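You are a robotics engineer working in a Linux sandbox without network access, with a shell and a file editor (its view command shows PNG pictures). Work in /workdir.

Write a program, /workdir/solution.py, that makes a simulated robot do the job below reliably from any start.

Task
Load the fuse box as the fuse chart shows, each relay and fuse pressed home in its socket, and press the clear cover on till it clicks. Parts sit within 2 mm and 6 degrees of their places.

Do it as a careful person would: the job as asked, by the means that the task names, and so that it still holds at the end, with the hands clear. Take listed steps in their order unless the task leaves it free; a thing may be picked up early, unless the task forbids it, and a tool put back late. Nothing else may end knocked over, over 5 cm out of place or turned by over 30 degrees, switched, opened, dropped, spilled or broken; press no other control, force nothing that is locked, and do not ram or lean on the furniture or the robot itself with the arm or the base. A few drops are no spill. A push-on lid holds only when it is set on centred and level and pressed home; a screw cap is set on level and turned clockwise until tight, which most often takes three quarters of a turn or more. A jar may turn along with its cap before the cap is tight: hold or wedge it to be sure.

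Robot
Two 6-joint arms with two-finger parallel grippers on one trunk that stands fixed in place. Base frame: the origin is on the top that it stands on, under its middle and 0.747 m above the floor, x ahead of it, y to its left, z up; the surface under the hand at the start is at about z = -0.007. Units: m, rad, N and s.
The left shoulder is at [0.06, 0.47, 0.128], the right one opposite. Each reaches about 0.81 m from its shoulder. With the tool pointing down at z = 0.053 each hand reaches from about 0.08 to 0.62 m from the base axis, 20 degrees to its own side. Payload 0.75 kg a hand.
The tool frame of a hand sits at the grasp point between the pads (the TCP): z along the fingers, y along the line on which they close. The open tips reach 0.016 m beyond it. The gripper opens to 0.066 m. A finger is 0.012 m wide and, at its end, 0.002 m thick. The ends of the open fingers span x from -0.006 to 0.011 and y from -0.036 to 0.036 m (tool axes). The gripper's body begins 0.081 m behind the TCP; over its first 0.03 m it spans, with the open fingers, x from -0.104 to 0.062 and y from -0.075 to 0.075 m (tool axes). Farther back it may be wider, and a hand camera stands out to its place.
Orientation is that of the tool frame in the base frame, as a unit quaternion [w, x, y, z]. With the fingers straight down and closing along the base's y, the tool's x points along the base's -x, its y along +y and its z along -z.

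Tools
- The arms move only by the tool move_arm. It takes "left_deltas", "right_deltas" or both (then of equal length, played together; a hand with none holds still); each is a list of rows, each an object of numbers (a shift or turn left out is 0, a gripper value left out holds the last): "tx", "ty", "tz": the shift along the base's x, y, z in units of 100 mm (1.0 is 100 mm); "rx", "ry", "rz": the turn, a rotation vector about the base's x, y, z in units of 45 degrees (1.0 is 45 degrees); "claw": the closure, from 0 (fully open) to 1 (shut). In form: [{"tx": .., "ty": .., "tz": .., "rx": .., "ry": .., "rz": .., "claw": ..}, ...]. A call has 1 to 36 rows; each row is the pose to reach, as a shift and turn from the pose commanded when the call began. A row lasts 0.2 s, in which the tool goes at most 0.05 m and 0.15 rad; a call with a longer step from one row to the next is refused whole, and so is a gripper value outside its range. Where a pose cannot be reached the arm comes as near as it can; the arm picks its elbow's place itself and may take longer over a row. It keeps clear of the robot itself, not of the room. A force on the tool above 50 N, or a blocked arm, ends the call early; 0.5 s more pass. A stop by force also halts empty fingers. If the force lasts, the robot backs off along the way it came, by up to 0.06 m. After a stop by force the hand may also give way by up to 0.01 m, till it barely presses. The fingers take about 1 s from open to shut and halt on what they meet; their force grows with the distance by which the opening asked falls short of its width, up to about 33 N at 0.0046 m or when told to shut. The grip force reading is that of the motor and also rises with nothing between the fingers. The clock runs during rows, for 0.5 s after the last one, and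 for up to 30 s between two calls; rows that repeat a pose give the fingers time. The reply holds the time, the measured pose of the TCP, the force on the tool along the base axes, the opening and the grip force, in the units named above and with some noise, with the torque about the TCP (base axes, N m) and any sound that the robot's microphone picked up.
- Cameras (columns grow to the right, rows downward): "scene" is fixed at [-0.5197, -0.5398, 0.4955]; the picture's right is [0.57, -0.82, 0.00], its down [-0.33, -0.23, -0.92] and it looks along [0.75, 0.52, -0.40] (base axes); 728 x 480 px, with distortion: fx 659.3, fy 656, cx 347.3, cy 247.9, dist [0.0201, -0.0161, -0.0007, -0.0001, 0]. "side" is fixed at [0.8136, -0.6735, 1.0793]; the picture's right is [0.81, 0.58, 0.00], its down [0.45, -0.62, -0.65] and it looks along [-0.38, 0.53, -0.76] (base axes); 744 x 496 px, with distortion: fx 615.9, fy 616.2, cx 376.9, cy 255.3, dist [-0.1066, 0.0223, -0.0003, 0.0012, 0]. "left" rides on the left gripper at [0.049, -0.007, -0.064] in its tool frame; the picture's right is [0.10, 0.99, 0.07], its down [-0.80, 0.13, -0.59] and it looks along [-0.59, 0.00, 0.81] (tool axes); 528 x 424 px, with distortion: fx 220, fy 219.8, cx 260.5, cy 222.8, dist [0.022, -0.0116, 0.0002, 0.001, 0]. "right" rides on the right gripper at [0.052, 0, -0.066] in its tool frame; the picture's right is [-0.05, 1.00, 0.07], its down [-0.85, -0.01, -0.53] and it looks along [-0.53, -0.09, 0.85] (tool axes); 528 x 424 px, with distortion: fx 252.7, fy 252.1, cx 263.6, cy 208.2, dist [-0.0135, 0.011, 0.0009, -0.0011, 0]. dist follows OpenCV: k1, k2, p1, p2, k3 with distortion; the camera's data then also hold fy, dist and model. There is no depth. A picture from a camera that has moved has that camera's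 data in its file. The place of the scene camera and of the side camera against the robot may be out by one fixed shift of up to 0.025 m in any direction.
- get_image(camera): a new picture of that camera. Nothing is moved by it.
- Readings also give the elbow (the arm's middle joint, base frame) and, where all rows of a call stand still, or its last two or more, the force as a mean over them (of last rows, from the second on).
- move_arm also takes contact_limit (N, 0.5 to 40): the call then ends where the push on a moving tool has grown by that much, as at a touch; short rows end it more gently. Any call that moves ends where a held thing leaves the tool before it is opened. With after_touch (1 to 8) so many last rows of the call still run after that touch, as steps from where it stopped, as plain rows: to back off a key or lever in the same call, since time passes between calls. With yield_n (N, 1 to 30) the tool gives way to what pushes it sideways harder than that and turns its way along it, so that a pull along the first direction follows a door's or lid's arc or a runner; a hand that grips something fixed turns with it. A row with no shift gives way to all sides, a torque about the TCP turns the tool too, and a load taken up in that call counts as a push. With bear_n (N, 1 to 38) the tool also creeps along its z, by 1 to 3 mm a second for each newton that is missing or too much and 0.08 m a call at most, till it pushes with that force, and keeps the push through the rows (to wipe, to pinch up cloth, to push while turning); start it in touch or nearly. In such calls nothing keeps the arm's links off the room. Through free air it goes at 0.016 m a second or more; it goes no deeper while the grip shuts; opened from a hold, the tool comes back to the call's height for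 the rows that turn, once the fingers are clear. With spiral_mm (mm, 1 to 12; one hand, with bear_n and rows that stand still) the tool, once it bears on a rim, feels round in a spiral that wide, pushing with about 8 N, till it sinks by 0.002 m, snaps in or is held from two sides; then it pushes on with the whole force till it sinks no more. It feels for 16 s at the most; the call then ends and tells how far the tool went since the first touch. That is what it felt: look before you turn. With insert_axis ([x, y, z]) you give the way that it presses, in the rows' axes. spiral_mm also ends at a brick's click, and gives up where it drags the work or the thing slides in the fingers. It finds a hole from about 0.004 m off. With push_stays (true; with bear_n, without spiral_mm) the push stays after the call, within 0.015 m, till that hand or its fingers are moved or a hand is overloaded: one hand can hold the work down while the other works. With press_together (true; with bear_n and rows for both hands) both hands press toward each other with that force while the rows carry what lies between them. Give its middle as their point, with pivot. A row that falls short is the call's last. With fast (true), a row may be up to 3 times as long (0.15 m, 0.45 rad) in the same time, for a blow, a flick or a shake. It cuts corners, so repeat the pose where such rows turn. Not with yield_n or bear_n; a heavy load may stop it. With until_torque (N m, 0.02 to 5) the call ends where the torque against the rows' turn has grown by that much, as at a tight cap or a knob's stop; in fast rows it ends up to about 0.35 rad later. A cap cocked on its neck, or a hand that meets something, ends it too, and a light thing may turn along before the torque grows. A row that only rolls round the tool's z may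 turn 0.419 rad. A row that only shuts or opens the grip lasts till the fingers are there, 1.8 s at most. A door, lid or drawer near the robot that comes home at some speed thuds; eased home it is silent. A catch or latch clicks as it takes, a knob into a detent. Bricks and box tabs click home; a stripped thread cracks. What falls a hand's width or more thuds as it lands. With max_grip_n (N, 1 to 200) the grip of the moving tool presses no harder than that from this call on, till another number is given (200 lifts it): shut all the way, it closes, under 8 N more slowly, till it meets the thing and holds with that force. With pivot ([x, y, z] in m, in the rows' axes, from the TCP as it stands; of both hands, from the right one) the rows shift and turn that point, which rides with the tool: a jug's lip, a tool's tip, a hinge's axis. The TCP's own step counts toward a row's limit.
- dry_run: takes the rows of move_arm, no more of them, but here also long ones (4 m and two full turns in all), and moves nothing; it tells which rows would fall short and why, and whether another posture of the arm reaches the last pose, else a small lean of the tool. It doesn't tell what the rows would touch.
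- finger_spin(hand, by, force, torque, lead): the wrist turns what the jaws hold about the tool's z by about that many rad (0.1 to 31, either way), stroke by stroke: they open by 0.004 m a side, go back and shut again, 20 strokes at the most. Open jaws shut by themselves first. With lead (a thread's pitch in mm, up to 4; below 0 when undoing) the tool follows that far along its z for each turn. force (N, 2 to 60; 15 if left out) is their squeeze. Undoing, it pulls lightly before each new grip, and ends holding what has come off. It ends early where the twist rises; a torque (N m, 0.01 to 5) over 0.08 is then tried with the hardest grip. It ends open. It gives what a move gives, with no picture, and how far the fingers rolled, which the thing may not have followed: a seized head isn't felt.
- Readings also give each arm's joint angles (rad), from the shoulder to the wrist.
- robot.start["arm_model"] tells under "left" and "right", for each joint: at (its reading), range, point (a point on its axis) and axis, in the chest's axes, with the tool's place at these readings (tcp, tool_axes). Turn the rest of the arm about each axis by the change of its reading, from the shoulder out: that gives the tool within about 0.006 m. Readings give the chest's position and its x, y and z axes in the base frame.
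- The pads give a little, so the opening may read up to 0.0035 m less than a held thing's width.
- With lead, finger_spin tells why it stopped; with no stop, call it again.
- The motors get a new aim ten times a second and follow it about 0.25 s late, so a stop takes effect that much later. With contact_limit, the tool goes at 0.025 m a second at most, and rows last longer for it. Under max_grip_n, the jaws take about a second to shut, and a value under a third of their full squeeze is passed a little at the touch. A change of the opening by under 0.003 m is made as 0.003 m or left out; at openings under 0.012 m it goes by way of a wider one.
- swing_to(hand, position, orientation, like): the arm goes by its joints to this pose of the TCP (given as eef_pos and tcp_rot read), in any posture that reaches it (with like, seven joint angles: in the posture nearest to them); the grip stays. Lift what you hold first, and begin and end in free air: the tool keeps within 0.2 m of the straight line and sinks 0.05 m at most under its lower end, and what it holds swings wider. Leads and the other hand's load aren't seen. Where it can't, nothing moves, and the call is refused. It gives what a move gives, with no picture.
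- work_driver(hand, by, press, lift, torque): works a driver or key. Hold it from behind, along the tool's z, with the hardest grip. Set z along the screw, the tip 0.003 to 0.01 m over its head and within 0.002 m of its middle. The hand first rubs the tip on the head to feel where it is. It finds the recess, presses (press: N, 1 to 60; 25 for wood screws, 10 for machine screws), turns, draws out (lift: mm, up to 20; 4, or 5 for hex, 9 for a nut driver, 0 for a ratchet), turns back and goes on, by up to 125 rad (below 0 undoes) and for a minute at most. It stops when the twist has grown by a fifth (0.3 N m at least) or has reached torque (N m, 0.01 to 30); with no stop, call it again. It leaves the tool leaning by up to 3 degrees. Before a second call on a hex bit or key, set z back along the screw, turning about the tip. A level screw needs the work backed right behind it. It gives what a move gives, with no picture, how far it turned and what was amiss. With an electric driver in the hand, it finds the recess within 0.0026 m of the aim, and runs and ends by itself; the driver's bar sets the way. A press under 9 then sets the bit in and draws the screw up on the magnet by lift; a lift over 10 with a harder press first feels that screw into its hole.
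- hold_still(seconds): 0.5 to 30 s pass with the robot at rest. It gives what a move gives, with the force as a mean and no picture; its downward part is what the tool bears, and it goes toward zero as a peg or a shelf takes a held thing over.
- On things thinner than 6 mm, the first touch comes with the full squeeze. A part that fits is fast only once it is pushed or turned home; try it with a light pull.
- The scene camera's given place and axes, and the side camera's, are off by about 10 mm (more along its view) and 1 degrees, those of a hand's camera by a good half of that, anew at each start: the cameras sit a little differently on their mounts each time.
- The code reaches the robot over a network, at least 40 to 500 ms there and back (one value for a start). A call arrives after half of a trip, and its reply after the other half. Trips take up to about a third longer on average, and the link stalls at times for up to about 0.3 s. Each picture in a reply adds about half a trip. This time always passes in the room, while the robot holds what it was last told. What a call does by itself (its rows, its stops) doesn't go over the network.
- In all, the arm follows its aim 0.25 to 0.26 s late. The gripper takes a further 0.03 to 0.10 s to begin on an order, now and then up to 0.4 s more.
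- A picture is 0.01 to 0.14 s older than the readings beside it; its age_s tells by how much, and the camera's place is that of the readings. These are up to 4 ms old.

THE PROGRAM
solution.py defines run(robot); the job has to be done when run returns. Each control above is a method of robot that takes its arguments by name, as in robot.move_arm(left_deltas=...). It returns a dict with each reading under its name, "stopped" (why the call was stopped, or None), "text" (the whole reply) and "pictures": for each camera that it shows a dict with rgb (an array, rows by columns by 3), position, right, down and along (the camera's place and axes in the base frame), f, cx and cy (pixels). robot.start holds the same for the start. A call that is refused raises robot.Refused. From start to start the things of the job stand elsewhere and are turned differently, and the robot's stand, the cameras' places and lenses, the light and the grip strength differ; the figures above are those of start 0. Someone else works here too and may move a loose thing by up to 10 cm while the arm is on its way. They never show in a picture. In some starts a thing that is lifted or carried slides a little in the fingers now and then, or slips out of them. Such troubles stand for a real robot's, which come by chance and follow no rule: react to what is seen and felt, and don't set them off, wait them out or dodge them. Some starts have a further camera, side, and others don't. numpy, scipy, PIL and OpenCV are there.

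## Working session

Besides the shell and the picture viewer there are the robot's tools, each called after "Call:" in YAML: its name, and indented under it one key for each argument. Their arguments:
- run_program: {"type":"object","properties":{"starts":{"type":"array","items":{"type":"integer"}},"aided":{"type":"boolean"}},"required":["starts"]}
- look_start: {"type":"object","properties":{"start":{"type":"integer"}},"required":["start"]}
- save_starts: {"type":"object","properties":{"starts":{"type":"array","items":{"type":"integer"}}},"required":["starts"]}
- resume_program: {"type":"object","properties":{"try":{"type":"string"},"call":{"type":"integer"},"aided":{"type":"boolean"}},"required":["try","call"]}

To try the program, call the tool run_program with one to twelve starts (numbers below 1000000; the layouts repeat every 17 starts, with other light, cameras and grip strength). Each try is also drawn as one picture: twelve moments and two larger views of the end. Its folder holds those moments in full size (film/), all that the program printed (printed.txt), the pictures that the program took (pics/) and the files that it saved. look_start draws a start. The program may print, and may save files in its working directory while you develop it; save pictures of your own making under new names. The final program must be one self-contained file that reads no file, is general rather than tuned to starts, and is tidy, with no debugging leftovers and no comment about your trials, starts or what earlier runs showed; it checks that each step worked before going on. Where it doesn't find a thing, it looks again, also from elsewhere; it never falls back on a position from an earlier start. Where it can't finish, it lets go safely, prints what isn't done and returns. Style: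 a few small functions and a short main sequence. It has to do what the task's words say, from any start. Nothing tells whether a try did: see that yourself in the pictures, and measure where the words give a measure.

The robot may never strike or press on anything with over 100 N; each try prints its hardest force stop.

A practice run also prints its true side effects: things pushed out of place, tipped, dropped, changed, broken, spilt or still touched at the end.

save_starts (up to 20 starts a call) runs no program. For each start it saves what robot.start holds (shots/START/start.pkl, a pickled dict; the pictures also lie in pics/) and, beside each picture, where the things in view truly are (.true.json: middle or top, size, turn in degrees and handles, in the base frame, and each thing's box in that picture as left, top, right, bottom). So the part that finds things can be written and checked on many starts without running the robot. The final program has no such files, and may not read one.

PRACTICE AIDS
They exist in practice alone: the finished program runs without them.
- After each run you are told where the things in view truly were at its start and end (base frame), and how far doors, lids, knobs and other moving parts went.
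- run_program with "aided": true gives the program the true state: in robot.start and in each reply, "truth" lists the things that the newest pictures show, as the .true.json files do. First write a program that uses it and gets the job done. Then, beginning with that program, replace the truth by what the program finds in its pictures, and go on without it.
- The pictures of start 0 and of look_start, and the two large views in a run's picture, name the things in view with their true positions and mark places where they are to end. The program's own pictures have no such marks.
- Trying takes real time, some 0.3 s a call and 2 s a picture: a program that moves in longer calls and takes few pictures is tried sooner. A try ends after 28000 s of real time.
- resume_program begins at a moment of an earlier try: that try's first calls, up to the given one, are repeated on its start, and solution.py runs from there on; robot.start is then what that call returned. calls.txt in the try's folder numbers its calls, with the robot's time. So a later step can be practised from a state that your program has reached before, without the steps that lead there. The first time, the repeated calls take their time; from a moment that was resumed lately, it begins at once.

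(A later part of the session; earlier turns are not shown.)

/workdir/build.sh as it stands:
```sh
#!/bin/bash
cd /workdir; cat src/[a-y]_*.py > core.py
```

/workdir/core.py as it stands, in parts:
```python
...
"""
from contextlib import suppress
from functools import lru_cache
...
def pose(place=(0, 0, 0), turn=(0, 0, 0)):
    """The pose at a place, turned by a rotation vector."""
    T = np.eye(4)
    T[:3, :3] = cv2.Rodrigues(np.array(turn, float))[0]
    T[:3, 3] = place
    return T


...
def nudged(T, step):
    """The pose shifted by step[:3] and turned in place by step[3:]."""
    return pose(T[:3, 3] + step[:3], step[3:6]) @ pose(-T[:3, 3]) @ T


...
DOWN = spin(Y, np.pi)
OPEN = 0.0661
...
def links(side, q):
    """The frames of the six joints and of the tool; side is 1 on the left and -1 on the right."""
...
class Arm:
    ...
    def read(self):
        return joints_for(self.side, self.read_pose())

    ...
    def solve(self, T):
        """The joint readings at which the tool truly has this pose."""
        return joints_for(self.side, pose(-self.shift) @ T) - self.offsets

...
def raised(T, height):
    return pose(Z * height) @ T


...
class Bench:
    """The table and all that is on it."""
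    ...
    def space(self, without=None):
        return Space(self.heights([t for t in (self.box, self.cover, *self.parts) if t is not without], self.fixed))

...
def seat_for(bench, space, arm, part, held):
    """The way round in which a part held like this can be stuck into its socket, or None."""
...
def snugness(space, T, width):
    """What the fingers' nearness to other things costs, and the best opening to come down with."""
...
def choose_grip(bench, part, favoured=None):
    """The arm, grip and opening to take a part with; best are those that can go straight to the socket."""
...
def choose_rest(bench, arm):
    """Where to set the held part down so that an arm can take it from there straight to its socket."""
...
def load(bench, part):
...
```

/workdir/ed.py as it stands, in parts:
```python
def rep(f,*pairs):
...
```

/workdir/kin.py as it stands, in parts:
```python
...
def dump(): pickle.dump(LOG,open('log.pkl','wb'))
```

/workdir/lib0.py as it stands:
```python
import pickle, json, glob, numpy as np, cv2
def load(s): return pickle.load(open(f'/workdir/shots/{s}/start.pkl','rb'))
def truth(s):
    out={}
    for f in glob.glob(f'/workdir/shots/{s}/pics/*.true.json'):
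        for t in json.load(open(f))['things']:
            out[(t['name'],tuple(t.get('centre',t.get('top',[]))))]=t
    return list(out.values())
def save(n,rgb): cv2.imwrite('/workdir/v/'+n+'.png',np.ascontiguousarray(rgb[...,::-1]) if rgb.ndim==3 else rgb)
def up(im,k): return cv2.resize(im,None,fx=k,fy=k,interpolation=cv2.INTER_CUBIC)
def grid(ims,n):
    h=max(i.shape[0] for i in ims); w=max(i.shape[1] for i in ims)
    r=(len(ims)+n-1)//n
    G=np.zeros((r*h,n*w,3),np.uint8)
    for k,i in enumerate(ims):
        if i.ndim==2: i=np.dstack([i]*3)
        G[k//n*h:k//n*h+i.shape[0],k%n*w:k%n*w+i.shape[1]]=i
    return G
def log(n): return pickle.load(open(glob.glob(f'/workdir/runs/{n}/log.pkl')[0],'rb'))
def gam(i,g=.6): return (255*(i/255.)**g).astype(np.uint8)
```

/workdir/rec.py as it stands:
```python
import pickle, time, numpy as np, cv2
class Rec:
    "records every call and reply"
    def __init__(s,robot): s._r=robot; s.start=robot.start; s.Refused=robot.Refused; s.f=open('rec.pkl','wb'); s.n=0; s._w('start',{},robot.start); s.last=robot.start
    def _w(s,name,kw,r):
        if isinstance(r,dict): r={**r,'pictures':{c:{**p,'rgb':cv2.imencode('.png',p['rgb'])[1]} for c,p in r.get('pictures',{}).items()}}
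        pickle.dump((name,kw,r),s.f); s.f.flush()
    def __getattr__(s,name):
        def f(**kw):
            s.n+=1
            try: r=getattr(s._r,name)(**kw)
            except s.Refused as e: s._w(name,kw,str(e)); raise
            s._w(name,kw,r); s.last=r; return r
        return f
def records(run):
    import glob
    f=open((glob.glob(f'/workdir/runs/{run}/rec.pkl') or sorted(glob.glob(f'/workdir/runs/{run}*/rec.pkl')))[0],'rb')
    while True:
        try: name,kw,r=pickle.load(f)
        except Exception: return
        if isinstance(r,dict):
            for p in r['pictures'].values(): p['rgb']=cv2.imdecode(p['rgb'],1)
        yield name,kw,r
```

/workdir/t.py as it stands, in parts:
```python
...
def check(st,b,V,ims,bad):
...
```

```bash
cd /workdir && cat src/f_bench.py src/g_plan.py
```

```text
# ---------------------------------------------------------------- what stands where

BOX, COVER, HANDLE = (216, 140, 31), (212, 136, 53), (52, 12, 25)
RACKS = [((214, 164), [("power", 60 * i, 56) for i in (-1, 0, 1)] + [("micro", 30 * i, 6) for i in (-1, 1)]
          + [("large", 42 * i, -41) for i in range(-2, 3)]),
         ((216, 71), [("small", 34 * (i - 2.5), 3) for i in range(6)])]


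FIELD = (GRID[..., 0] > -0.05) & (abs(GRID[..., 1]) < 0.6)


def votes(views, z):
    """For each colour, a map of the share of the pictures that show it at this height."""
    tally, cells = np.zeros((len(LABELS), *CELLS), np.float32), np.indices(CELLS)
    for view in views:
        warp = view.K @ inv(view.T)[:3] @ [[0, CELL, CORNER[0]], [CELL, 0, CORNER[1]], [0, 0, z], [0, 0, 1]]
        labels = cv2.warpPerspective(labels_of(view), warp, CELLS[::-1], flags=cv2.WARP_INVERSE_MAP)
        slope = ((GRID - view.T[:2, 3])**2).sum(2) / (view.T[2, 3] - z)**2
        ahead = warp[2, 0] * cells[1] + warp[2, 1] * cells[0] + warp[2, 2] > 0
        tally[labels, *cells] += ahead / (1 + slope)**3
    return dict(zip(LABELS[1:], tally[1:] / (tally[1:].sum(0) + 0.05)))


def best_views(views, point, count=6):
    """The nearest and steepest pictures that show a point."""
    showing = [v for v in views if labels_at(v, point + lattice((-.015, -.015, 0), (.015, .015, 0), 1)[None]).all()]
    return sorted(showing, key=lambda v: norm((v.T[:3, 3] - point) * (2, 2, 1)))[:count]


def find_slab(evidence, size, z):
    """The level pose at which a rectangle covers most of a map."""
    best = (-np.inf, None)
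    for angle in np.radians(np.arange(0, 180, 3)):
        patch = np.zeros((81, 81), np.float32)
        corners = carry(spin(Z, angle), lattice(-size / 2, size / 2, 1))[:, 1::-1] / CELL / 2 + 40
        cv2.fillConvexPoly(patch, cv2.convexHull(np.int32(corners * 16)), 1, shift=4)
        _, cover, _, at = cv2.minMaxLoc(cv2.filter2D(np.float32(evidence[::2, ::2]), -1, patch / patch.sum()))
        if cover > best[0]:
            best = cover, pose((*GRID[2 * at[1], 2 * at[0]], z), Z * angle)
    return best[1]


def raise_heights(heights, thing):
    """Enters a thing into a map of heights."""
    for corners in carry(thing.T, thing.corners):
        patch = np.zeros(CELLS, np.uint8)
        cv2.fillConvexPoly(patch, cv2.convexHull(np.int32((corners[:, :2] - CORNER)[:, ::-1] / CELL * 16)), 1, shift=4)
        np.maximum(heights, corners[:, 2].max(), out=heights, where=patch > 0)


def robot_heights():
    """The arms' bases and the camera's pole."""
    off = abs(abs(GRID - (0.06, 0)) - (0, 0.47))
    base, pole = norm(off, axis=2), norm(np.maximum(GRID, (0, -1)), axis=2)
    return np.select([pole < 0.035, pole < 0.058, base < 0.075, (off.max(2) < 0.1) & (off.sum(2) < 0.145), off.max(2) < 0.11],
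                     [0.5, 0.07, 0.2, 0.022, 0.002], -1)


class Bench:
    """The table and all that is on it."""

    def __init__(self, arms, box, scale):
        self.arms, self.scale, self.table, self.doubted, self.rounds = arms, scale, box[2, 3], [], 0
        self.parts = [Part(*socket, scale) for socket in SOCKETS]
        self.box = Shape([(0, 0, 0, *BOX, worth()), (0, 0, 0, 248, 26, 5, worth())]
                         + [(x, y, 0, *SOCKET_TOP[kind], z, worth()) for kind, _, (x, y, z) in SOCKETS], scale)
        self.cover = Shape([(0, 0, 0, *COVER, worth(0, tint=1, table=-1)), (0, 0, COVER[2], *HANDLE, worth(black=1))], scale)
        self.box.T, self.cover.T, self.fixed, self.ground, self.bare = box, None, None, None, None

    def heights(self, things, ground=None):
        heights = np.full(CELLS, self.table, np.float32) if ground is None else ground.copy()
        for thing in things:
            if thing.T is not None:
                raise_heights(heights, thing)
        return heights

    def space(self, without=None):
        return Space(self.heights([t for t in (self.box, self.cover, *self.parts) if t is not without], self.fixed))

    def take_stock(self, views):
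        """Finds the box, signs, racks, cover and loose parts in the pictures."""
        floor, top = votes(views, self.table), votes(views, self.table + 0.03)
        self.bare = floor["table"] + floor["tint"] > 0.4
        near = norm(GRID - self.box.T[:2, 3], axis=2) < 0.26
        slab = find_slab((top["black"] - top["table"] - top["tint"] - top["white"]) * near, self.box.halves[0] * 2, self.table)
        self.box.T = max(slab, slab @ spin(Z, np.pi), key=lambda T: T[:, 0] @ self.box.T[:, 0])
        self.track_box(best_views(views, slab[:3, 3], 4), 0.021)
        boxed = self.heights([self.box]) > self.table + MM
        slab = find_slab((floor["tint"] - 3 * floor["table"]) * ~boxed, self.cover.halves[0] * 2, self.table)
        self.cover.T = self.settle(self.cover, views, slab)
        signs, racks, white = self.sign_heights(floor), [], votes(views, self.table + 0.01)
        field = FIELD & (robot_heights() < 0.04) & (signs < self.table + 0.002)
        white = np.where(field & ~boxed, white["white"] + white["grey"] - 2 * white["table"], -1)
        for size, sockets in RACKS:
            racks.append(self.find_rack(views, white, size, sockets))
            white[self.heights(racks) > self.table + MM] = -1
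        self.fixed = self.heights(racks, np.maximum(robot_heights(), signs))
        self.ground = np.where(field, self.heights([self.box], self.fixed), self.table)
        self.find_parts(views, field)

    def track_box(self, views, reach=0.009):
        """Finds the box, which slides easily, within a reach of where it was."""
        points, along, outward = box_edges()
        points, T, free = points * self.scale, self.box.T, []
        greys = [view.rgb.mean(2, dtype=np.float32) for view in views]
        for view in views:
            screens = [(part, T @ part.socket) for part in self.parts if part.seated]
            screens += [(view.arm.load, view.arm.place(view.q) @ view.arm.held)] if isinstance(view.arm.load, Part) else []
            free.append(np.all([labels_at(view, carry(T, points)[None])[0] > 0]
                               + [~thing.crossings(view, S, carry(inv(S) @ T, points))[1].any(1) for thing, S in screens], 0))
        shifts, turns = lattice((-reach, -reach, 0), (reach, reach, 0), 0.0015), np.arange(-8 * reach, 8 * reach, 0.017)

        def contrast(turn):
            sides = [carry(T @ spin(Z, turn), points + outward * out) + shifts[:, None] for out in (-MM, MM)]
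            return sum(np.tanh(np.subtract(*(sample(grey, view.pixels(side[:, seen][:, ::2])) for side in sides)) / 30).sum(1)
                       for view, grey, seen in zip(views, greys, free) if seen.any()) + np.zeros(len(shifts))
        turn, shift = divmod(np.argmax([contrast(turn) for turn in turns]), len(shifts))
        T, x = pose(shifts[shift]) @ T @ spin(Z, turns[turn]), np.zeros(6)
        spread = (0.003, 0.003, 0.0005, 0.002, 0.002, 0.03)
        for pixels in (4, 2, 1.5):
            now, found = nudged(T, x), []
            for view, grey, seen in zip(views, greys, free):
                uv, normal, fall = edges_near(view, grey, carry(now, points), along @ now[:3, :3].T, outward @ now[:3, :3].T, pixels)
                found.append((view, *(a[seen & (fall > 5)] for a in (points, uv, normal))))
            x = least_squares(lambda x: np.r_[edge_misses(found, nudged(T, x)), x / spread / 2], x, x_scale=spread,
                              loss="cauchy", f_scale=pixels / 4, max_nfev=12).x
        share = np.sum(abs(edge_misses(found, nudged(T, x))) < 0.7) / max(np.sum(free), 60)
        log('box', (nudged(T, x) - self.box.T)[:3, 3] * 1e3, np.degrees(turns[turn] + x[5]), share, np.sum(free))  # DEV
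        if share < 0.3:
            raise Trouble("the box is not where it was")
        self.box.T = nudged(T, x * (1, 1, 0, 0, 0, 1))
        for part in self.parts:
            part.T = self.box.T @ part.socket if part.seated else part.T
        return nudged(T, x)

    def settle(self, shape, views, T):
        """Refines the pose of a big thing that stands level."""
        near = best_views(views, T[:3, 3], 8)
        return refine_pose(shape, near, T, (0.02, 0.02, 1e-4, 1e-3, 1e-3, 0.1), (8, 5, 3, 2))[0]

    def sign_heights(self, floor):
        """The signs lean back from where the table is last seen."""
        seen = ndimage.binary_opening(floor["table"] + floor["tint"] > 0.3, np.ones((3, 3)))
        pieces, _ = ndimage.label(ndimage.grey_opening(~seen & (GRID[..., 0] > 0.36), (25, 25)))
        sign = np.isin(pieces, pieces[-1]) & (pieces > 0)
        rise = np.minimum(np.cumsum(np.maximum.accumulate(sign), 0) * CELL * 1.9, 0.32)
        return self.table + ndimage.maximum_filter1d(rise, 9, 1)

    def find_rack(self, views, white, size, sockets):
        rack = Shape([(0, 0, 0, *size, 10, worth())]
                     + [(x, y, 10, *SOCKET_TOP[kind], BLADE[kind][2] + 1.5, worth()) for kind, x, y in sockets], self.scale)
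        T = self.settle(rack, views, find_slab(white, rack.halves[0] * 2, self.table))
        slots = np.array([(x + a, y + b, BLADE[kind][2] + 11.5) for kind, x, y in sockets for a, b in BLADE_PLACES[kind]])
        near = best_views(views, T[:3, 3])
        rack.T = min(T, T @ spin(Z, np.pi), key=lambda T: colours_at(near, carry(T, slots * MM * self.scale)).mean())
        return rack

    def spots(self, levels, label, field):
        """Where a part of this colour may be."""
        maps = np.array([ndimage.uniform_filter(level[label], 7 if label in ("black", "grey") else 4)
                         for level in levels.values()])
        evidence = maps.max(0) * field
        if label in ("black", "grey"):
            evidence *= ndimage.maximum_filter(np.max([level["warm"] for level in levels.values()], 0) * field, 25) > 0.35
        evidence = ndimage.gaussian_filter(evidence, 2)
        for _ in range(16):
            i, j = np.unravel_index(evidence.argmax(), CELLS)
            if evidence[i, j] > 0.12:
                around = maps[:, i - 8:i + 9, j - 8:j + 9]
                yield np.r_[GRID[i, j], list(levels)[(around**3).sum((1, 2)).argmax()]]
            evidence[norm(GRID - GRID[i, j], axis=2) < 0.02] = 0

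    def find_parts(self, views, field):
        """Gives each loose part the best fit that no surer one overlaps."""
        loose = [part for part in self.parts if not part.seated]
        levels = {z: votes(views, z) for z in self.table + np.array([4, 13, 22, 32]) * MM}
        field = field & (self.heights([self.box]) < self.table + 0.02)
        fits = []
        for like in {part.looks: part for part in loose}.values():
            for spot in self.spots(levels, like.looks[1], field):
                if near := best_views(views, spot):
                    T, sure = fit_part(like, near, spot, self.ground)
                    doubts = sum(looks == like.looks and norm(place - spot) < 0.02 for looks, place in self.doubted)
                    fits.append((sure - 0.2 * doubts, sure, T, like))
        for part in loose:
            part.T = None
        for _, sure, T, like in sorted(fits, key=lambda fit: -fit[0]):
            unfound = [p for p in loose if p.T is None and p.looks == like.looks]
            apart = all(norm(carry(p.T, p.centre) - carry(T, like.centre)) > 0.35 * (p.size[0] + like.size[0])
                        for p in self.parts if p.T is not None)
            if sure > 0.35 and unfound and apart:
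                unfound[0].T = T
                unfound[0].tone = unfound[0].tone_in(best_views(views, T[:3, 3]) or views)
                unfound[0].sure = sure  # DEV
            elif apart and sure > 0.45: log('  spare', like.looks, sure, T[:3, 3] * 1e3)  # DEV
        self.sort_colours()

    def sort_colours(self):
        """Tells red, orange, tan and yellow fuses apart by comparing them."""
        for kind in ("large", "small"):
            group = [part for part in self.parts if part.looks == (kind, "warm") and not part.seated]
            found = [(part.T, part.tone) for part in group]
            cost = [0 if T is None else norm((tone - TONES[part.colour]) * (1, 40))**2 for part in group for T, tone in found]
            for i, j in zip(*linear_sum_assignment(np.reshape(cost, (len(group),) * 2) - np.eye(len(group)))):
                group[i].T, group[i].tone = found[j]


# ---------------------------------------------------------------- choosing grips

TIP = finger_point(1, 0, 0, 0.5, 0)
STEEPEST = np.radians(56)
Grip = namedtuple("Grip", "T width cost axis")  # the tool's pose in the part's frame, and the part's axis it closes along


@lru_cache
def grips_on(part):
    """All the ways to pinch a part; shallow, off-centre and lengthwise ones cost more."""
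    grips = []
    for axis, angle, flip in product(range(3), np.radians(np.arange(0, 360, 5)), (1, -1)):
        closing, u, v = np.roll(np.eye(3), -axis, 0)
        inward = np.cos(angle) * u + np.sin(angle) * v
        R = np.column_stack([np.cross(flip * closing, inward), flip * closing, inward])
        room = part.size * (0.45, 0.43, 0.34) - abs(R[:, 0]) * 5 * MM
        deepest = np.sign(inward) * np.minimum(abs(inward) * 7 * MM, np.where(abs(inward) > 0.4, room, 1))
        depth = 1 / max(abs(inward) / part.size)
        for back, aside in product((0, 0.22, 0.42), (0, -0.3, 0.3)):
            T = np.eye(4)
            T[:3, :3] = R
            T[:3, 3] = (part.centre + deepest - back * depth * inward + aside * R[:, 0] / max(abs(R[:, 0]) / part.size)
                        - R @ TIP - closing * Z * part.blade / 2)
            cost = 6 * back + 5 * abs(aside) + (0, 1.5, 5)[axis] + SIDE_COST * R[2, 0]
            grips.append(Grip(T, part.size[axis] + closing[2] * part.blade, cost, axis))
    return grips


def seat_for(bench, space, arm, part, held):
    """The way round in which a part held like this can be stuck into its socket, or None."""
    fingers = finger_points(part.size[0] + 0.003)
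    for turn in (np.eye(4), spin(Z, np.pi)):
        T = bench.box.T @ part.socket @ turn @ pose(Z * part.blade * 0.45) @ inv(held)
        if (abs(held[1, 0]) > 0.95 and -T[2, 2] > np.cos(STEEPEST) and space.admits(arm, T, gap=0.003)
                and space.gap(carry(T, fingers), 0) > MM and space.above(arm, raised(T, part.blade), fingers) is not None):
            return turn
    return None


def snugness(space, T, width):
    """What the fingers' nearness to other things costs, and the best opening to come down with."""
    options = []
    for spare, cost in ((0.011, 0), (0.007, 0.8), (0.004, 2.5)):
        points = carry(T, finger_points(width + spare))
        hits = np.clip([-space.gap(points, aside) / MM - 1.5 for aside in (0, 2, 4)], 0, None)
        options.append((cost + np.minimum(hits, 2) @ (2, 1, 0.5) + hits[0], width + spare))
    return min(options)


def choose_grip(bench, part, favoured=None):
    """The arm, grip and opening to take a part with; best are those that can go straight to the socket."""
    space, options = bench.space(part), []
    for grip in grips_on(part):
        T = part.T @ grip.T
        arms = [arm for arm in bench.arms if -T[2, 2] > np.cos(STEEPEST) and space.admits(arm, T)]
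        if arms:
            cost, opening = snugness(space, T, grip.width)
            cost += grip.cost + T[2, 2] + 3 * abs(T[2, 1])
            for arm in arms:
                direct = grip.cost < 1.4 and seat_for(bench, space, arm, part, inv(grip.T)) is not None
                far = norm(T[:3, 3] - shoulder(arm.side))
                options.append((cost + 3 * (not direct) + 2 * far - (arm is favoured), arm, grip, opening))
    for cost, arm, grip, opening in sorted(options, key=lambda option: option[0]):
        above = space.above(arm, part.T @ grip.T, finger_points(opening))
        if above is not None and space.allows(arm, above, part.T @ grip.T):
            log('  grip', arm.name, 'axis', grip.axis, 'cost', cost, grip.cost, 'lean', np.degrees(np.arccos(-(part.T @ grip.T)[2, 2])), 'B' if grip.T[2, 0] > 0 else 'A', opening * 1e3 - grip.width * 1e3)  # DEV
            return arm, grip, opening
    raise Trouble(f"the {part.name} cannot be gripped where it lies")


def laid_flat(bench, arm, T):
    """The tool pose that sets the held part on the table as nearly in a pose as the hand can."""
    tool = T @ inv(arm.held)
    excess = max(np.arccos(np.clip(-tool[2, 2], -1, 1)) - np.radians(52 if abs(tool[2, 1]) < 0.3 else 40), 0)
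    tool = nudged(tool, np.r_[0, 0, 0, unit(np.cross(tool[:3, 2], -Z)) * excess])
    return raised(tool, bench.table + MM - carry(tool, front_points(arm))[:, 2].min()), excess


def choose_rest(bench, arm):
    """Where to set the held part down so that an arm can take it from there straight to its socket."""
    part, space = arm.load, bench.space(arm.load)
    takers = [(other, grip) for grip in grips_on(part) for other in bench.arms
              if grip.cost < 1 and grip.T[1, 2] < -0.55 and seat_for(bench, space, other, part, inv(grip.T)) is not None]
    free = ndimage.distance_transform_edt(bench.bare & FIELD & (space.maps[0] < bench.table + MM))[::15, ::15] * CELL
    spots = np.insert(GRID[::15, ::15][free > 0.03], 2, bench.table + part.size[1] / 2, 1)
    costs = norm(spots - arm.place()[:3, 3], axis=1) + norm(spots - bench.box.T[:3, 3], axis=1) / 2
    costs -= 15 * np.minimum(free[free > 0.03], 0.05)
    for spot in spots[np.argsort(costs)]:
        options = []
        for yaw, flip in product(np.radians(np.arange(0, 360, 20)), (0, np.pi)):
            T = pose(spot, Z * yaw) @ LYING
            tool, excess = laid_flat(bench, arm, T @ spin(Z, flip))
            if excess < 1.2 and space.admits(arm, tool) and space.above(arm, tool, front_points(arm)) is not None:
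                able = [other is not arm for other, grip in takers
                        if all(space.admits(other, T @ spin(Y, a) @ grip.T, gap=0.009) for a in (-0.12, 0.12))
                        and other.reaches(raised(T @ grip.T, 0.05), 0.12)]
                if able:
                    options.append((3 * excess + min(able) + 0.2 * abs(arm.solve(tool) - arm.read()).max(), tool))
        for _, tool in sorted(options, key=lambda option: option[0])[:2]:
            if space.allows(arm, space.above(arm, tool, front_points(arm)), tool):
                return tool
    raise Trouble(f"no place to set the {part.name} down")


SIDE_COST = -0.3  # DEV
```

```bash
cd /workdir && cat src/h_do.py; cat ex.py; cat solution.py; cat ed.py
```

```text
# ---------------------------------------------------------------- looking round

SURVEY = [(0.08, 0.3), (0.11, 0.1), (0.29, 0.07), (0.49, 0.07), (0.49, 0.24), (0.29, 0.23), (0.2, 0.38), (0.32, 0.43), (0.48, 0.4)]
# Bearing and lean of the camera, its distance and the wrist's roll for the pictures that calibrate an arm.
BOX_VIEWS = [(0, 0, 0.2, -140), (180, 35, 0.24, -90), (90, 30, 0.24, -50), (0, 15, 0.22, 0), (180, 45, 0.26, 0),
             (-90, 30, 0.24, 20), (0, 0, 0.2, 70), (180, 30, 0.3, 110), (0, 0, 0.24, 140)]


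def park(space, arm):
    T = pose((0.27, 0.47 * arm.side, 0.2)) @ DOWN
    if norm((arm.place() - T)[:3, 3]) > 0.05:
        space.travel(arm, T)


def make_way(space, arms, arm):
    for other in arms:
        if other is not arm:
            park(space, other)


def survey(space, arm, wish=Z):
    return [space.look(arm, np.array([x, y * arm.side, 0]), 0.27, wish) for x, y in SURVEY]


def find_box(space, arm):
    for x, y in ((0.3, 0), (0.22, 0.08), (0.38, -0.08)):
        T, points = search_box(space.look(arm, np.array([x, y, 0]), 0.33, roll=arm.side))
        if len(points) > 250:
            return pose(T[:3, 3] * (1, 1, 0), Z * heading(T[:, 0]))
    raise Trouble("the fuse box was not found")


def set_up(arms):
    """Calibrates both arms on the box and finds what is on the table."""
    space, views, box = Space(unseen_heights()), {}, None
    for arm in arms:
        arm.reset()
    for arm in arms:
        make_way(space, arms, arm)
        views[arm] = survey(space, arm)
        box = find_box(space, arm) if box is None else box
        for bearing, lean, distance, roll in BOX_VIEWS:
            wish = slant(heading(box[:3, 3] - shoulder(arm.side)) + np.radians(bearing), np.radians(lean))
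            views[arm].append(space.look(arm, box[:3, 3] + 0.04 * Z, distance, wish, np.radians(roll)))
    bench = Bench(arms, *calibrate(arms, sum(views.values(), []), box))
    for arm in arms:
        calibrate_roll(arm, views[arm])
        balance_colours(arm, views[arm], bench.box.T, bench.scale)
    bench.take_stock(sum(views.values(), []))
    return bench


def look_again(bench):
    """Looks the table over anew, each time from another side."""
    bench.rounds += 1
    space, views = Space(np.maximum(bench.fixed, bench.table + 0.09)), []
    for arm in bench.arms:
        make_way(space, bench.arms, arm)
        views += survey(space, arm, slant(2.4 * (bench.rounds - 1), 0.3))
    bench.take_stock(views)


def examine(bench, arm, part):
    """Finds a part's pose from close by, from sides where nothing is in the way."""
    space, centre, views = bench.space(), carry(part.T, part.centre), []
    others = bench.space(part)
    ways = [way for way in SLANTS if others.gap(centre + way * np.arange(6, 120, 3)[:, None] * MM, 4) > 0] or SLANTS
    out = heading(centre - shoulder(arm.side))
    for bearing in (1.6, -1.6, 3.1, 0):
        views.append(space.look(arm, centre, 0.14, slant(out + bearing, 0.45), ways=ways))
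        if len(views) > 1:
            T, sure = fit_part(part, views, centre, bench.ground, part.T)
            log('  examine', sure, (T - part.T)[:3, 3] * 1e3, T[2, :3] * 100, 'z', (carry(T, part.centre)[2] - bench.table - part.size[1] / 2) * 1e3)  # DEV
            if not 0.2 < sure < 0.62:
                break
    snap('examine', views, part, T)  # DEV
    if sure < 0.42:
        bench.doubted.append((part.looks, centre))
        part.T = None
        raise Trouble(f"the {part.name} is not where it was seen")
    part.T = T
    part.tone = part.tone_in(views)
    bench.sort_colours()
    if part.T is not T:
        raise Trouble(f"another fuse was taken for the {part.name}")


# ---------------------------------------------------------------- handling parts

def check_hold(arm, view):
    """Notes how the held part sits in the fingers, where it may have slid."""
    part, tool, fits = arm.load, arm.place(view.q), []
    if arm.width() < 0.002:
        raise Trouble(f"the {part.name} is no longer in the fingers")
    pinched = abs(arm.held[1, :3])
    spread = np.r_[0.002 - 0.0017 * pinched, 0.01 + 0.03 * pinched]
    for slide, turn in product((0, 0.002, 0.004, 0.007, -0.002), (0, -0.15, 0.15)):
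        guess = tool @ nudged(arm.held, np.r_[-tool[2, :3] * (slide, 0, slide), Y * turn])
        T, share = refine_pose(part, [view], guess, spread, (5, 3, 1.5))
        fits.append((share + likeness(part, [view], T) - 30 * abs(slide) - abs(turn), inv(tool) @ T))
    sure, held = max(fits, key=lambda fit: fit[0])
    D = inv(arm.held) @ held; log('  hold', sure / 2, D[:3, 3] * 1e3, np.degrees(turn_of(D))); snap('hold', [view], part, tool @ held)  # DEV
    arm.held = held


def pick(bench, part):
    """Takes a part up and gives the arm that holds it."""
    arm = choose_grip(bench, part)[0]
    make_way(bench.space(), bench.arms, arm)
    examine(bench, arm, part)
    arm, grip, opening = choose_grip(bench, part, arm)
    space, T = bench.space(), part.T @ grip.T
    make_way(space, bench.arms, arm)
    above = bench.space(part).above(arm, T, finger_points(opening))
    space.travel(arm, above, opening)
    up = unit(Z - T[2, 1] * T[:3, 1])
    hover = pose(up * (carry(part.T, part.corners)[..., 2].max() + 0.003 - carry(T, TIP)[2]))
    arm.hone(hover @ T, (1, 1, 3))
    view = arm.look()
    now, share = refine_pose(part, [view], part.T, (0.0005,) * 3 + (0.01,) * 3, (5, 3, 2))
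    log('  hover', share, likeness(part, [view], now), (now - part.T)[:3, 3] * 1e3, (arm.place() - hover @ T)[:3, 3] * 1e3); snap('hover', [view], part, now)  # DEV
    if likeness(part, [view], now) < -0.3:
        raise Trouble(f"the {part.name} has moved")
    arm.hone(now @ grip.T, (1.2, 1.2, 0.8))
    log('  down', (arm.place() - now @ grip.T)[:3, 3] * 1e3, arm.reading('contact_force'))  # DEV
    arm.grip(0)
    held = inv(arm.place()) @ now
    arm.held = nudged(held, np.r_[-Y * held[1, 3], np.cross(held[:3, grip.axis], Y * np.sign(held[1, grip.axis]))])
    log('  width', arm.width() * 1e3, grip.width * 1e3, float(arm.reading('gripper_force')))  # DEV
    if not -0.004 < arm.width() - grip.width < 0.002:
        arm.grip(opening)
        raise Trouble(f"the {part.name} did not sit right in the fingers")
    arm.load, part.T = part, None
    arm.glide(above, 0.4)
    check_hold(arm, arm.look())
    return arm


def let_go(arm, spare):
    arm.load.T, arm.load = arm.place() @ arm.held, None
    arm.grip(arm.width() + spare)


def set_down(bench, arm):
    space, T = bench.space(), choose_rest(bench, arm)
    above = space.above(arm, T, front_points(arm))
    log('  rest', T[:3, 3] * 1e3)  # DEV
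    space.travel(arm, above)
    arm.glide(raised(T, -MM))
    let_go(arm, 0.014)
    arm.glide(above, 0.5)


def insert(bench, arm, turn):
    """Sticks the held part into its socket and presses till it snaps or can go no farther."""
    part, space = arm.load, bench.space()

    def tool_at(box, height):
        return raised(box @ part.socket @ turn, height) @ inv(arm.held)

    above = space.above(arm, tool_at(bench.box.T, 1.45 * part.blade), finger_points(part.size[0] + 0.003))
    space.travel(arm, above)
    views = [arm.look()]
    check_hold(arm, views[0])
    box = bench.track_box(views)
    for aside in np.array([(0, 0, 0), (0, 1, 0), (0, -1, 0), (0, 2, 0), (0, -2, 0)]) * MM:
        arm.glide(tool_at(box @ pose(aside), part.blade + 0.005), 0.4)
        view = arm.look()
        check_hold(arm, view)
        box = bench.track_box([view, *views], 0.0045)
        arm.hone(tool_at(box @ pose(aside), part.blade + 0.003), (0.6, 0.6, 3))
        log('  over', (inv(box @ part.socket) @ arm.place() @ arm.held)[:3, 3] * 1e3 - Z * part.blade * 1e3)  # DEV
        arm.heard, views = "", []
        for push in (0, 10, 20, 30):
            arm.glide(tool_at(box @ pose(aside), 0.3 * part.blade), 0.15, push)
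            height = (inv(box @ part.socket) @ arm.place() @ arm.held)[2, 3]
            log('  push', push, (inv(box @ part.socket) @ arm.place() @ arm.held)[:3, 3] * 1e3, part.blade * 1e3, arm.reading('contact_force'), arm.heard)  # DEV
            if "snap" in arm.heard or push and height > part.blade - 0.0015:
                break
        if push:
            arm.glide(arm.place())
        if "snap" in arm.heard:
            let_go(arm, 0.005)
            part.seated = True
            arm.glide(above, 0.4)
            return
    raise Trouble(f"the {part.name} did not go into its socket")


def load(bench, part):
    for _ in range(6):
        try:
            log(part.name, bench.arms[0].robot.last['time'], 'call', bench.arms[0].robot.n)  # DEV
            if part.T is None:
                look_again(bench)
                continue
            arm = pick(bench, part)
            turn = seat_for(bench, bench.space(), arm, part, arm.held)
            if turn is None:
                set_down(bench, arm)
            else:
                return insert(bench, arm, turn)
        except Trouble as trouble:
            log('  TROUBLE', trouble)  # DEV
            for arm in bench.arms:
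                if arm.place()[2, 3] < 0.1:
                    arm.glide(raised(arm.place(), 0.05))
                if arm.load is not None and arm.width() < 0.002:
                    arm.load = None
                if arm.load is not None:
                    set_down(bench, arm)


def snap(*what): pass  # DEV
"experiment helpers"
import sys; sys.path.insert(0,'/workdir')
from dev import *
from rec import Rec
import os
def attach(robot,f):
    b=pickle.load(open(f,'rb')); r=Rec(robot); r.n=b.calls
    for a in b.arms:
        a.robot=r
        if 'left_eef_pos' in robot.start: a.reply=robot.start
    return b,r
def keep(b):
    r=b.arms[0].robot; b.calls=r.n
    for a in b.arms: a.robot=None
    b.fixed=np.float32(b.fixed); b.ground=np.float32(b.ground)
    pickle.dump(b,open('s%d.pkl'%r.n,'wb'))
    for a in b.arms: a.robot=r
def snap(tag,views,shape,T):
    os.makedirs('snaps',exist_ok=True)
    for k,v in enumerate(views):
        uv=v.pixels(carry(T,shape.corners.reshape(-1,3))); n=int(np.clip(np.ptp(uv,axis=0).max()*1.7,40,420))
        im=overlay(v,[shape.outline(v,T)[0]],(uv.min(0)+uv.max(0))/2,(n,n),320/n)
        n=getattr(v.arm.robot,'n',0); cv2.putText(im,'%d %s'%(n,tag),(2,16),0,.6,(255,255,0),2); cv2.imwrite('snaps/%04d_%s%d.jpg'%(n,tag,k),im[...,::-1])
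core.snap=snap
import sys; sys.path.insert(0,'/workdir')
from ex import *
def run(robot):
    r=Rec(robot); arms=[Arm(r,h) for h in ('left','right')]
    b=set_up(arms); keep(b)
    for i in (0,1,5,10):
        load(b,b.parts[i]); keep(b); print(i,b.parts[i].seated)
    sp=b.space(); a=arms[1]; make_way(sp,arms,a); c=b.cover.T[:3,3]+Z*.04; out=heading(c-shoulder(-1))
    for az,el in ((0,.1),(1.5,.7),(3.1,.8),(4.7,.7)): sp.look(a,c,.24,slant(out+az,el))
    keep(b)
def rep(f,*pairs):
    import glob
    f=glob.glob('/workdir/src/%s_*.py'%f)[0]; s=open(f).read()
    for a,b in zip(pairs[::2],pairs[1::2]):
        if isinstance(a,tuple):
            i=s.index(a[0]); j=s.index(a[1],i+1) if a[1] else len(s); s=s[:i]+b+s[j:]
        else:
            assert s.count(a)==1,(s.count(a),a); s=s.replace(a,b)
    open(f,'w').write(s)
```

```bash
cd /workdir && cat dev.py rec.py pv.py t.py; ls /tmp/s*.pkl; ls; ls runs | tail -20
```

```text
"offline helpers"
import sys; sys.path.insert(0,'/workdir')
from core import *
import core, lib0, pickle, time
from lib0 import save, up, grid, truth
np.set_printoptions(precision=4,suppress=True,linewidth=170)
class Fake:
    def __init__(s,start): s.start=start
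def arms_of(start):
    r=Fake(start); return {h:Arm(r,h) for h in ('left','right')}
from rec import records
def replay(run):
    "arms, views, truth of a recorded run"
    V=[]; tr={}
    for name,kw,r in records(run):
        if name=='start': A=arms_of(r); st=r
        if not isinstance(r,dict): continue
        if name=='get_image':
            if kw['camera'] in A: V.append(View(A[kw['camera']],r['pictures'][kw['camera']]))
        elif 'left_eef_pos' in r:
            for a in A.values(): a.reply=r
    return A,V
NAMES=[k+' '+c for k,c,_ in SOCKETS]
def true_parts(st,B):
    tr=truth(st%17); b=[t for t in tr if t['name']=='fuse box'][0]
    G=B@inv(pose(b['centre'][:2]+[b['foot_top_z'][0]],Z*np.radians(b['yaw'])))
    return [(t['name'].split()[0],carry(G,np.array(t['centre'])),t['yaw'],t['tilt']) for t in tr if t is not b]
PAL=np.array([(0,0,0),(255,0,255),(70,120,90),(20,70,50),(40,40,40),(170,180,210),(255,245,220),(255,0,0),(255,130,0),(255,255,0),(0,255,0),(0,80,255)],np.uint8)
def crop(v,shape,T,n=100,k=3,lab=False):
    u=v.pixels(carry(T,shape.centre*.5)); src=PAL[labels_of(v)] if lab else lib0.gam(v.rgb,.8)
    im=up(cv2.getRectSubPix(src,(n,n),tuple(np.clip(u,0,np.array(v.size)-1))),k)
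    for p in v.pixels(shape.outline(v,T)[0]): cv2.circle(im,tuple(np.int32(((p-u+n/2)*k-.5).round())),1 if k>3.5 else 0,(255,0,255),-1)
    return im
def mosaic(V,P,cos=.6):
    I=[]
    for v in V:
        c=sample(v.rgb,v.pixels(P))*v.arm.gain; c[(labels_at(v,P)==0)|(unit(v.T[:3,3]-P)[...,2]<cos)]=np.nan; I.append(c)
    I=np.sort(np.array(I),0); n=np.isfinite(I).sum(0)
    return np.clip(np.nan_to_num(np.take_along_axis(I,(n//2)[None],0)[0]),0,255).astype(np.uint8)
def plane(T,hx,hy,z,res):
    x,y=np.meshgrid(np.arange(-hx,hx,res),np.arange(hy,-hy,-res)); return carry(T,np.dstack([x,y,0*x+z]))
def ticks(im,step):
    im=im.copy(); h,w=im.shape[:2]
    for x in np.arange(w/2%step,w,step):
        for y in np.arange(h/2%step,h,step): im[int(y),int(x)]=(255,0,0)
    cv2.circle(im,(w//2,h//2),3,(255,0,0)); return im
def told_of(run,upto=10**9):
    "commanded joint angles at the end of a recorded run"
    for n,(name,kw,r) in enumerate(records(run)):
        if n>upto: break
        if name=='start': A=arms_of(r); T={h:links(a.side,a.told)[6] for h,a in A.items()}
        if name=='move_arm':
            for h in A:
                if h+'_deltas' in kw:
                    d=kw[h+'_deltas'][-1]; T[h]=nudged(T[h],np.r_[[d[k]/10 for k in('tx','ty','tz')],[d[k]*np.pi/4 for k in ('rx','ry','rz')]])
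    return {h:joints_for(A[h].side,T[h]) for h in A}
def views_of(run,b):
    "views of a recorded run with the calibrated arms of a bench"
    A={a.name:a for a in b.arms}; V=[]
    for n,(name,kw,r) in enumerate(records(run)):
        if not isinstance(r,dict): continue
        if name=='get_image' and kw['camera'] in A: V.append(View(A[kw['camera']],r['pictures'][kw['camera']])); V[-1].n=n
        elif 'left_eef_pos' in r:
            for a in A.values(): a.reply=r
    return V
def overlay(v,pts,u,n=(160,120),k=5,g=.7):
    n=np.array(n); im=up(cv2.getRectSubPix(lib0.gam(v.rgb,g),tuple(n.tolist()),tuple(np.clip(u,0,np.array(v.size)-1).tolist())),k)
    for P,c in zip(pts,((255,0,255),(255,255,0),(0,255,255))):
        for p in v.pixels(P): cv2.circle(im,tuple(np.int32(np.clip((p-u+n/2)*k-.5,-1e4,1e4).round()).tolist()),1,c,-1)
    return im
import pickle, time, numpy as np, cv2
class Rec:
    "records every call and reply"
    def __init__(s,robot): s._r=robot; s.start=robot.start; s.Refused=robot.Refused; s.f=open('rec.pkl','wb'); s.n=0; s._w('start',{},robot.start); s.last=robot.start
    def _w(s,name,kw,r):
        if isinstance(r,dict): r={**r,'pictures':{c:{**p,'rgb':cv2.imencode('.png',p['rgb'])[1]} for c,p in r.get('pictures',{}).items()}}
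        pickle.dump((name,kw,r),s.f); s.f.flush()
    def __getattr__(s,name):
        def f(**kw):
            s.n+=1
            try: r=getattr(s._r,name)(**kw)
            except s.Refused as e: s._w(name,kw,str(e)); raise
            s._w(name,kw,r); s.last=r; return r
        return f
def records(run):
    import glob
    f=open((glob.glob(f'/workdir/runs/{run}/rec.pkl') or sorted(glob.glob(f'/workdir/runs/{run}*/rec.pkl')))[0],'rb')
    while True:
        try: name,kw,r=pickle.load(f)
        except Exception: return
        if isinstance(r,dict):
            for p in r['pictures'].values(): p['rgb']=cv2.imdecode(p['rgb'],1)
        yield name,kw,r
"pv.py run first last cols zoom: contact sheet of a run's pictures"
from dev import *
run=sys.argv[1]; P=[p['rgb'] for n,kw,r in records(run) if n=='get_image' for p in r['pictures'].values()]
print(len(P)); idx=eval('list(range(len(P)))[%s]'%sys.argv[2]) if ':' in sys.argv[2] else eval('[%s]'%sys.argv[2])
k=float(sys.argv[4]) if len(sys.argv)>4 else 1
ims=[cv2.putText(up(lib0.gam(P[i],.8),k),str(i),(5,20),0,.7,(255,255,0),2) for i in idx]
save('p',grid(ims,int(sys.argv[3])))
from dev import *
def check(st,b,V,ims,bad):
    B=b.box.T; t=time.time(); b.take_stock(V); P=true_parts(st,B); out=[]
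    H=b.space().maps[0]
    for p in b.parts:
        if p.T is None: out.append('MISSING '+p.name); continue
        c=carry(p.T,Z*(p.size[2]-p.blade)/2); k,ct,yaw,tilt=min(P,key=lambda t:norm(t[1]-c))
        e=np.degrees(np.arccos(slant(np.radians(yaw-90),np.radians(tilt))@p.T[:3,2]))
        if norm(ct-c)>.007 or e>12 or k!=p.kind:
            out.append('%s %.0fmm %.0fdeg'%(p.name,norm(ct-c)*1e3,e)); bad.append(cv2.putText(crop((best_views(V,c) or V)[0],p,p.T,50,4),'%d %s'%(st,p.name),(2,14),0,.5,(255,255,255)))
    print(st,round(time.time()-t,1),out)
    m=mosaic(V,np.dstack([GRID,np.full(CELLS,B[2,3]+.01)])); lv=np.digitize(H-B[2,3],[.003,.015,.035,.06,.1,.2]).astype(np.uint8); m[cv2.dilate(lv,np.ones((2,2)))>lv]=(255,0,255); ims.append(up(m[480:50:-1,650:50:-1],1.05))
if __name__=='__main__':
    ims=[];bad=[]
    for st in map(int,sys.argv[1:]):
        A,V,B,s=pickle.load(open('/tmp/s%d.pkl'%st,'rb'))
        for v in V: v.arm.load=None; v.labels=None
        check(st,Bench(list(A.values()),B,s),V,ims,bad)
    save('a'+sys.argv[1],grid(ims,3)); save('b'+sys.argv[1],grid(bad,9))
/tmp/s1.pkl
/tmp/s11.pkl
/tmp/s12.pkl
/tmp/s15.pkl
/tmp/s2.pkl
/tmp/s5.pkl
/tmp/s6.pkl
/tmp/s7.pkl
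/tmp/s8.pkl
/tmp/s9.pkl
__pycache__
b2.pkl
b8.pkl
ba0.pkl
ba1.pkl
ba7.pkl
boxba.py
build.sh
cal0.py
cal1.py
core.py
dev.py
dims.py
ed.py
ex.py
fing0.py
kin.py
lag.py
lib0.py
log.txt
mk.py
pics
prep.py
pv.py
rec.py
runs
shots
solution.py
src
start0
t.py
v
vis0.py
008_start11
008_start12
008_start13
008_start15
008_start2
008_start4
008_start5
008_start6
008_start7
008_start8
008_start9
009_start8
010_start8
011_start8
012_start8
013_start8
014_start8
015_start11
015_start2
015_start8
```

```bash
cd /workdir && export OMP_NUM_THREADS=1 && python - <<'E'
from ed import rep
rep('a','from contextlib import suppress','from collections import namedtuple\nfrom contextlib import suppress')
s=open('t.py').read()
s=s.replace("check(st,Bench(list(A.values()),B,s),V,ims,bad)","b=Bench(list(A.values()),B,s); check(st,b,V,ims,bad); pickle.dump(b,open('/tmp/b%d.pkl'%st,'wb'))")
open('t.py','w').write(s)
E
./build.sh; rm -f log.txt; (python t.py 1 2 5 6 7 & python t.py 8 9 11 12 15; wait)
```

```text
8 25.3 ['red small fuse 147mm 138deg', 'yellow small fuse 0mm 12deg']
9 25.4 ['green large fuse 4mm 18deg', 'green small fuse 2mm 15deg', 'red small fuse 145mm 90deg']
11 22.3 ['MISSING green small fuse', 'red small fuse 53mm 45deg']
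12 22.8 ['red small fuse 91mm 23deg', 'MISSING green small fuse', 'red small fuse 1mm 14deg']
15 28.1 ['tan small fuse 3mm 14deg', 'yellow small fuse 2mm 13deg', 'red small fuse 156mm 78deg']
1 25.4 ['yellow small fuse 2mm 12deg', 'red small fuse 137mm 82deg']
2 26.0 ['red small fuse 78mm 95deg', 'tan small fuse 5mm 13deg']
5 24.4 ['yellow large fuse 129mm 18deg', 'blue large fuse 3mm 18deg', 'yellow small fuse 1mm 12deg', 'red small fuse 75mm 126deg']
6 25.8 ['red small fuse 172mm 46deg']
7 29.8 ['orange large fuse 2mm 110deg', 'red small fuse 46mm 178deg']
```

```bash
cd /workdir && export OMP_NUM_THREADS=1 && cat > tp.py <<'E'
"planner test on saved benches"
from dev import *
class Kin:
    class Refused(Exception): pass
    def dry_run(s,**k): return {'text':''}
def setq(a,q,w=None):
    T=links(a.side,q)[6]; a.reply=dict(a.reply); a.told=q
    a.reply[a.name+'_eef_pos']=T[:3,3]; a.reply[a.name+'_tcp_rot']=np.roll(Rotation.from_matrix(T[:3,:3]).as_quat(),1)
    if w is not None: a.reply[a.name+'_gripper_width']=w
def parked(b):
    for a in b.arms: a.robot=Kin(); a.load=None; setq(a,a.solve(pose((0.27,0.47*a.side,0.2))@DOWN),OPEN)
core.log=lambda *a: None
for st in map(int,sys.argv[1:]):
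    b=pickle.load(open('/tmp/b%d.pkl'%st,'rb')); t0=time.time(); res=[]
    for p in b.parts:
        s=''
        if p.T is None: s='none'
        else:
          try:
            for k in range(4):
                parked(b); arm,g,op=choose_grip(b,p); T=p.T@g.T
                s+=arm.name[0]+('B' if g.T[2,0]>0 else 'A')+'%d'%g.axis+'(%.1f,%.1f)'%(g.cost,snugness(b.space(p),T,g.width)[0])
                arm.held=inv(g.T); arm.load=p; p.T=None; setq(arm,arm.solve(raised(T,.05)),g.width)
                turn=seat_for(b,b.space(),arm,p,arm.held)
                if turn is not None: s+='!'; break
                T=choose_rest(b,arm); P=T@arm.held; s+='>'
                P=nudged(P,np.r_[0,0,0,np.cross(P[:3,1]*np.sign(P[2,1]),Z)]); P=nudged(P,np.r_[0,0,0,np.cross(P[:3,1]*np.sign(P[2,1]),Z)]); P[2,3]=b.table+p.size[1]/2; p.T=P
          except Trouble as e: s+=str(e)
        p.seated=True; p.T=b.box.T@p.socket; res.append(s)
    print(st,round(time.time()-t0),' '.join(res))
E
(timeout 550 python tp.py 2 8 11 & timeout 550 python tp.py 9 5 12; wait)
```

```text
2 9 lB0(-0.2,0.0)! lB0(-0.3,0.0)>lB0(-0.2,0.0)! lA0(0.2,0.0)! lB0(1.1,0.0)! lB0(-0.3,0.0)>lB0(-0.2,0.0)! lB0(-0.3,0.0)>lB0(-0.2,0.0)! lB0(-0.2,0.0)! lB0(-0.3,0.0)>lB0(-0.2,0.0)! lB0(-0.2,0.0)! lB0(-0.2,0.0)! lA0(0.2,0.0)! rB0(-0.2,0.6)! rB0(-0.3,0.0)>rB0(-0.2,0.0)! lB0(-0.2,0.0)! lB0(-0.3,0.0)>rA0(0.2,0.0)! rB0(2.2,0.0)>rB0(-0.2,0.0)!
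8 8 lB0(-0.2,0.0)! lB0(2.5,1.8)>rB0(-0.2,0.0)! lB0(-0.3,0.0)>lB0(-0.2,0.0)! lB0(-0.2,0.0)! lB0(-0.2,0.0)! lB0(-0.2,0.0)! lB0(-0.2,0.0)! lB0(-0.2,0.0)! lB0(-0.2,0.0)! rB0(-0.3,0.0)>rB0(-0.2,0.0)! rB0(-0.2,3.5)! rB0(-0.3,0.0)>rB0(-0.2,0.0)! lA0(4.3,3.5)>rB0(-0.2,0.0)! rB0(-0.3,0.0)>rB0(-0.2,0.0)! rB0(-0.2,0.0)! rB0(-0.2,0.0)!
11 7 lB0(-0.2,0.0)! lB0(-0.2,0.0)! lB0(1.1,0.0)! lB0(-0.2,0.0)! lB0(-0.2,0.0)! lB0(-0.2,0.0)! lB0(-0.2,0.0)! lB0(-0.3,0.0)>lB0(-0.2,0.0)! lB0(-0.2,0.0)! lB0(-0.2,0.0)! rB0(-0.2,0.0)! none rB0(-0.3,0.0)>rB0(-0.2,0.0)! rB0(-0.3,0.0)>lB0(-0.2,0.0)! rB0(-0.2,0.0)! rB0(-0.2,0.0)!
9 9 lA0(0.3,0.0)>lB0(-0.2,0.0)! lB0(-0.3,0.0)>lB0(-0.2,0.0)! lB0(-0.2,0.0)! lA2(5.0,1.8)>lB0(-0.2,0.0)! lB0(-0.2,0.0)! lB0(-0.3,0.0)>lB0(-0.2,0.0)! lB0(-0.3,1.1)>lB0(-0.2,0.0)! lB0(-0.2,0.0)! lB0(-0.2,0.0)! rB0(-0.2,0.0)! lB0(-0.3,0.0)>lB0(-0.2,0.0)! lB0(-0.2,0.0)! rA0(0.3,0.0)>rB0(-0.2,0.0)! rB0(-0.3,0.0)>rB0(-0.2,0.0)! rB0(-0.2,0.0)! rB0(-0.1,0.0)>lB0(-0.2,0.0)!
5 9 lB0(-0.3,0.0)>lB0(-0.2,0.0)! lB0(-0.3,0.0)>lB0(-0.2,0.0)! lB0(-0.2,0.0)! rB0(-0.1,0.0)! lB0(-0.3,0.0)>lB0(-0.2,0.0)! rA2(5.0,0.0)>rB0(-0.2,0.0)! rB0(1.1,3.6)! lB0(-0.2,0.0)! lB0(-0.2,0.0)! lB0(-0.3,0.0)>lB0(-0.2,0.0)! rA0(0.3,0.0)>lB0(-0.2,0.0)! rB0(-0.2,0.0)! rB0(-0.3,0.0)>lB0(-0.2,0.0)! rB0(-0.2,0.0)! rB0(-0.2,0.0)! rB0(-0.3,0.0)>rB0(-0.2,0.0)!
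12 7 lB0(-0.2,1.2)! lB0(1.1,0.0)! lB0(1.3,0.0)! lB0(-0.3,0.0)>lB0(-0.2,0.0)! lB0(-0.2,0.0)! lB0(-0.2,0.0)! lB0(-0.2,0.0)! lA0(0.2,0.0)! lB0(-0.1,0.0)! lB0(1.1,0.0)! rB0(-0.3,0.0)>lB0(-0.2,0.0)! none lB0(-0.2,0.4)! lB0(-0.3,0.0)>lB0(-0.2,0.0)! lB0(-0.2,0.0)! lB0(-0.3,0.0)>lB0(-0.2,0.0)!
```

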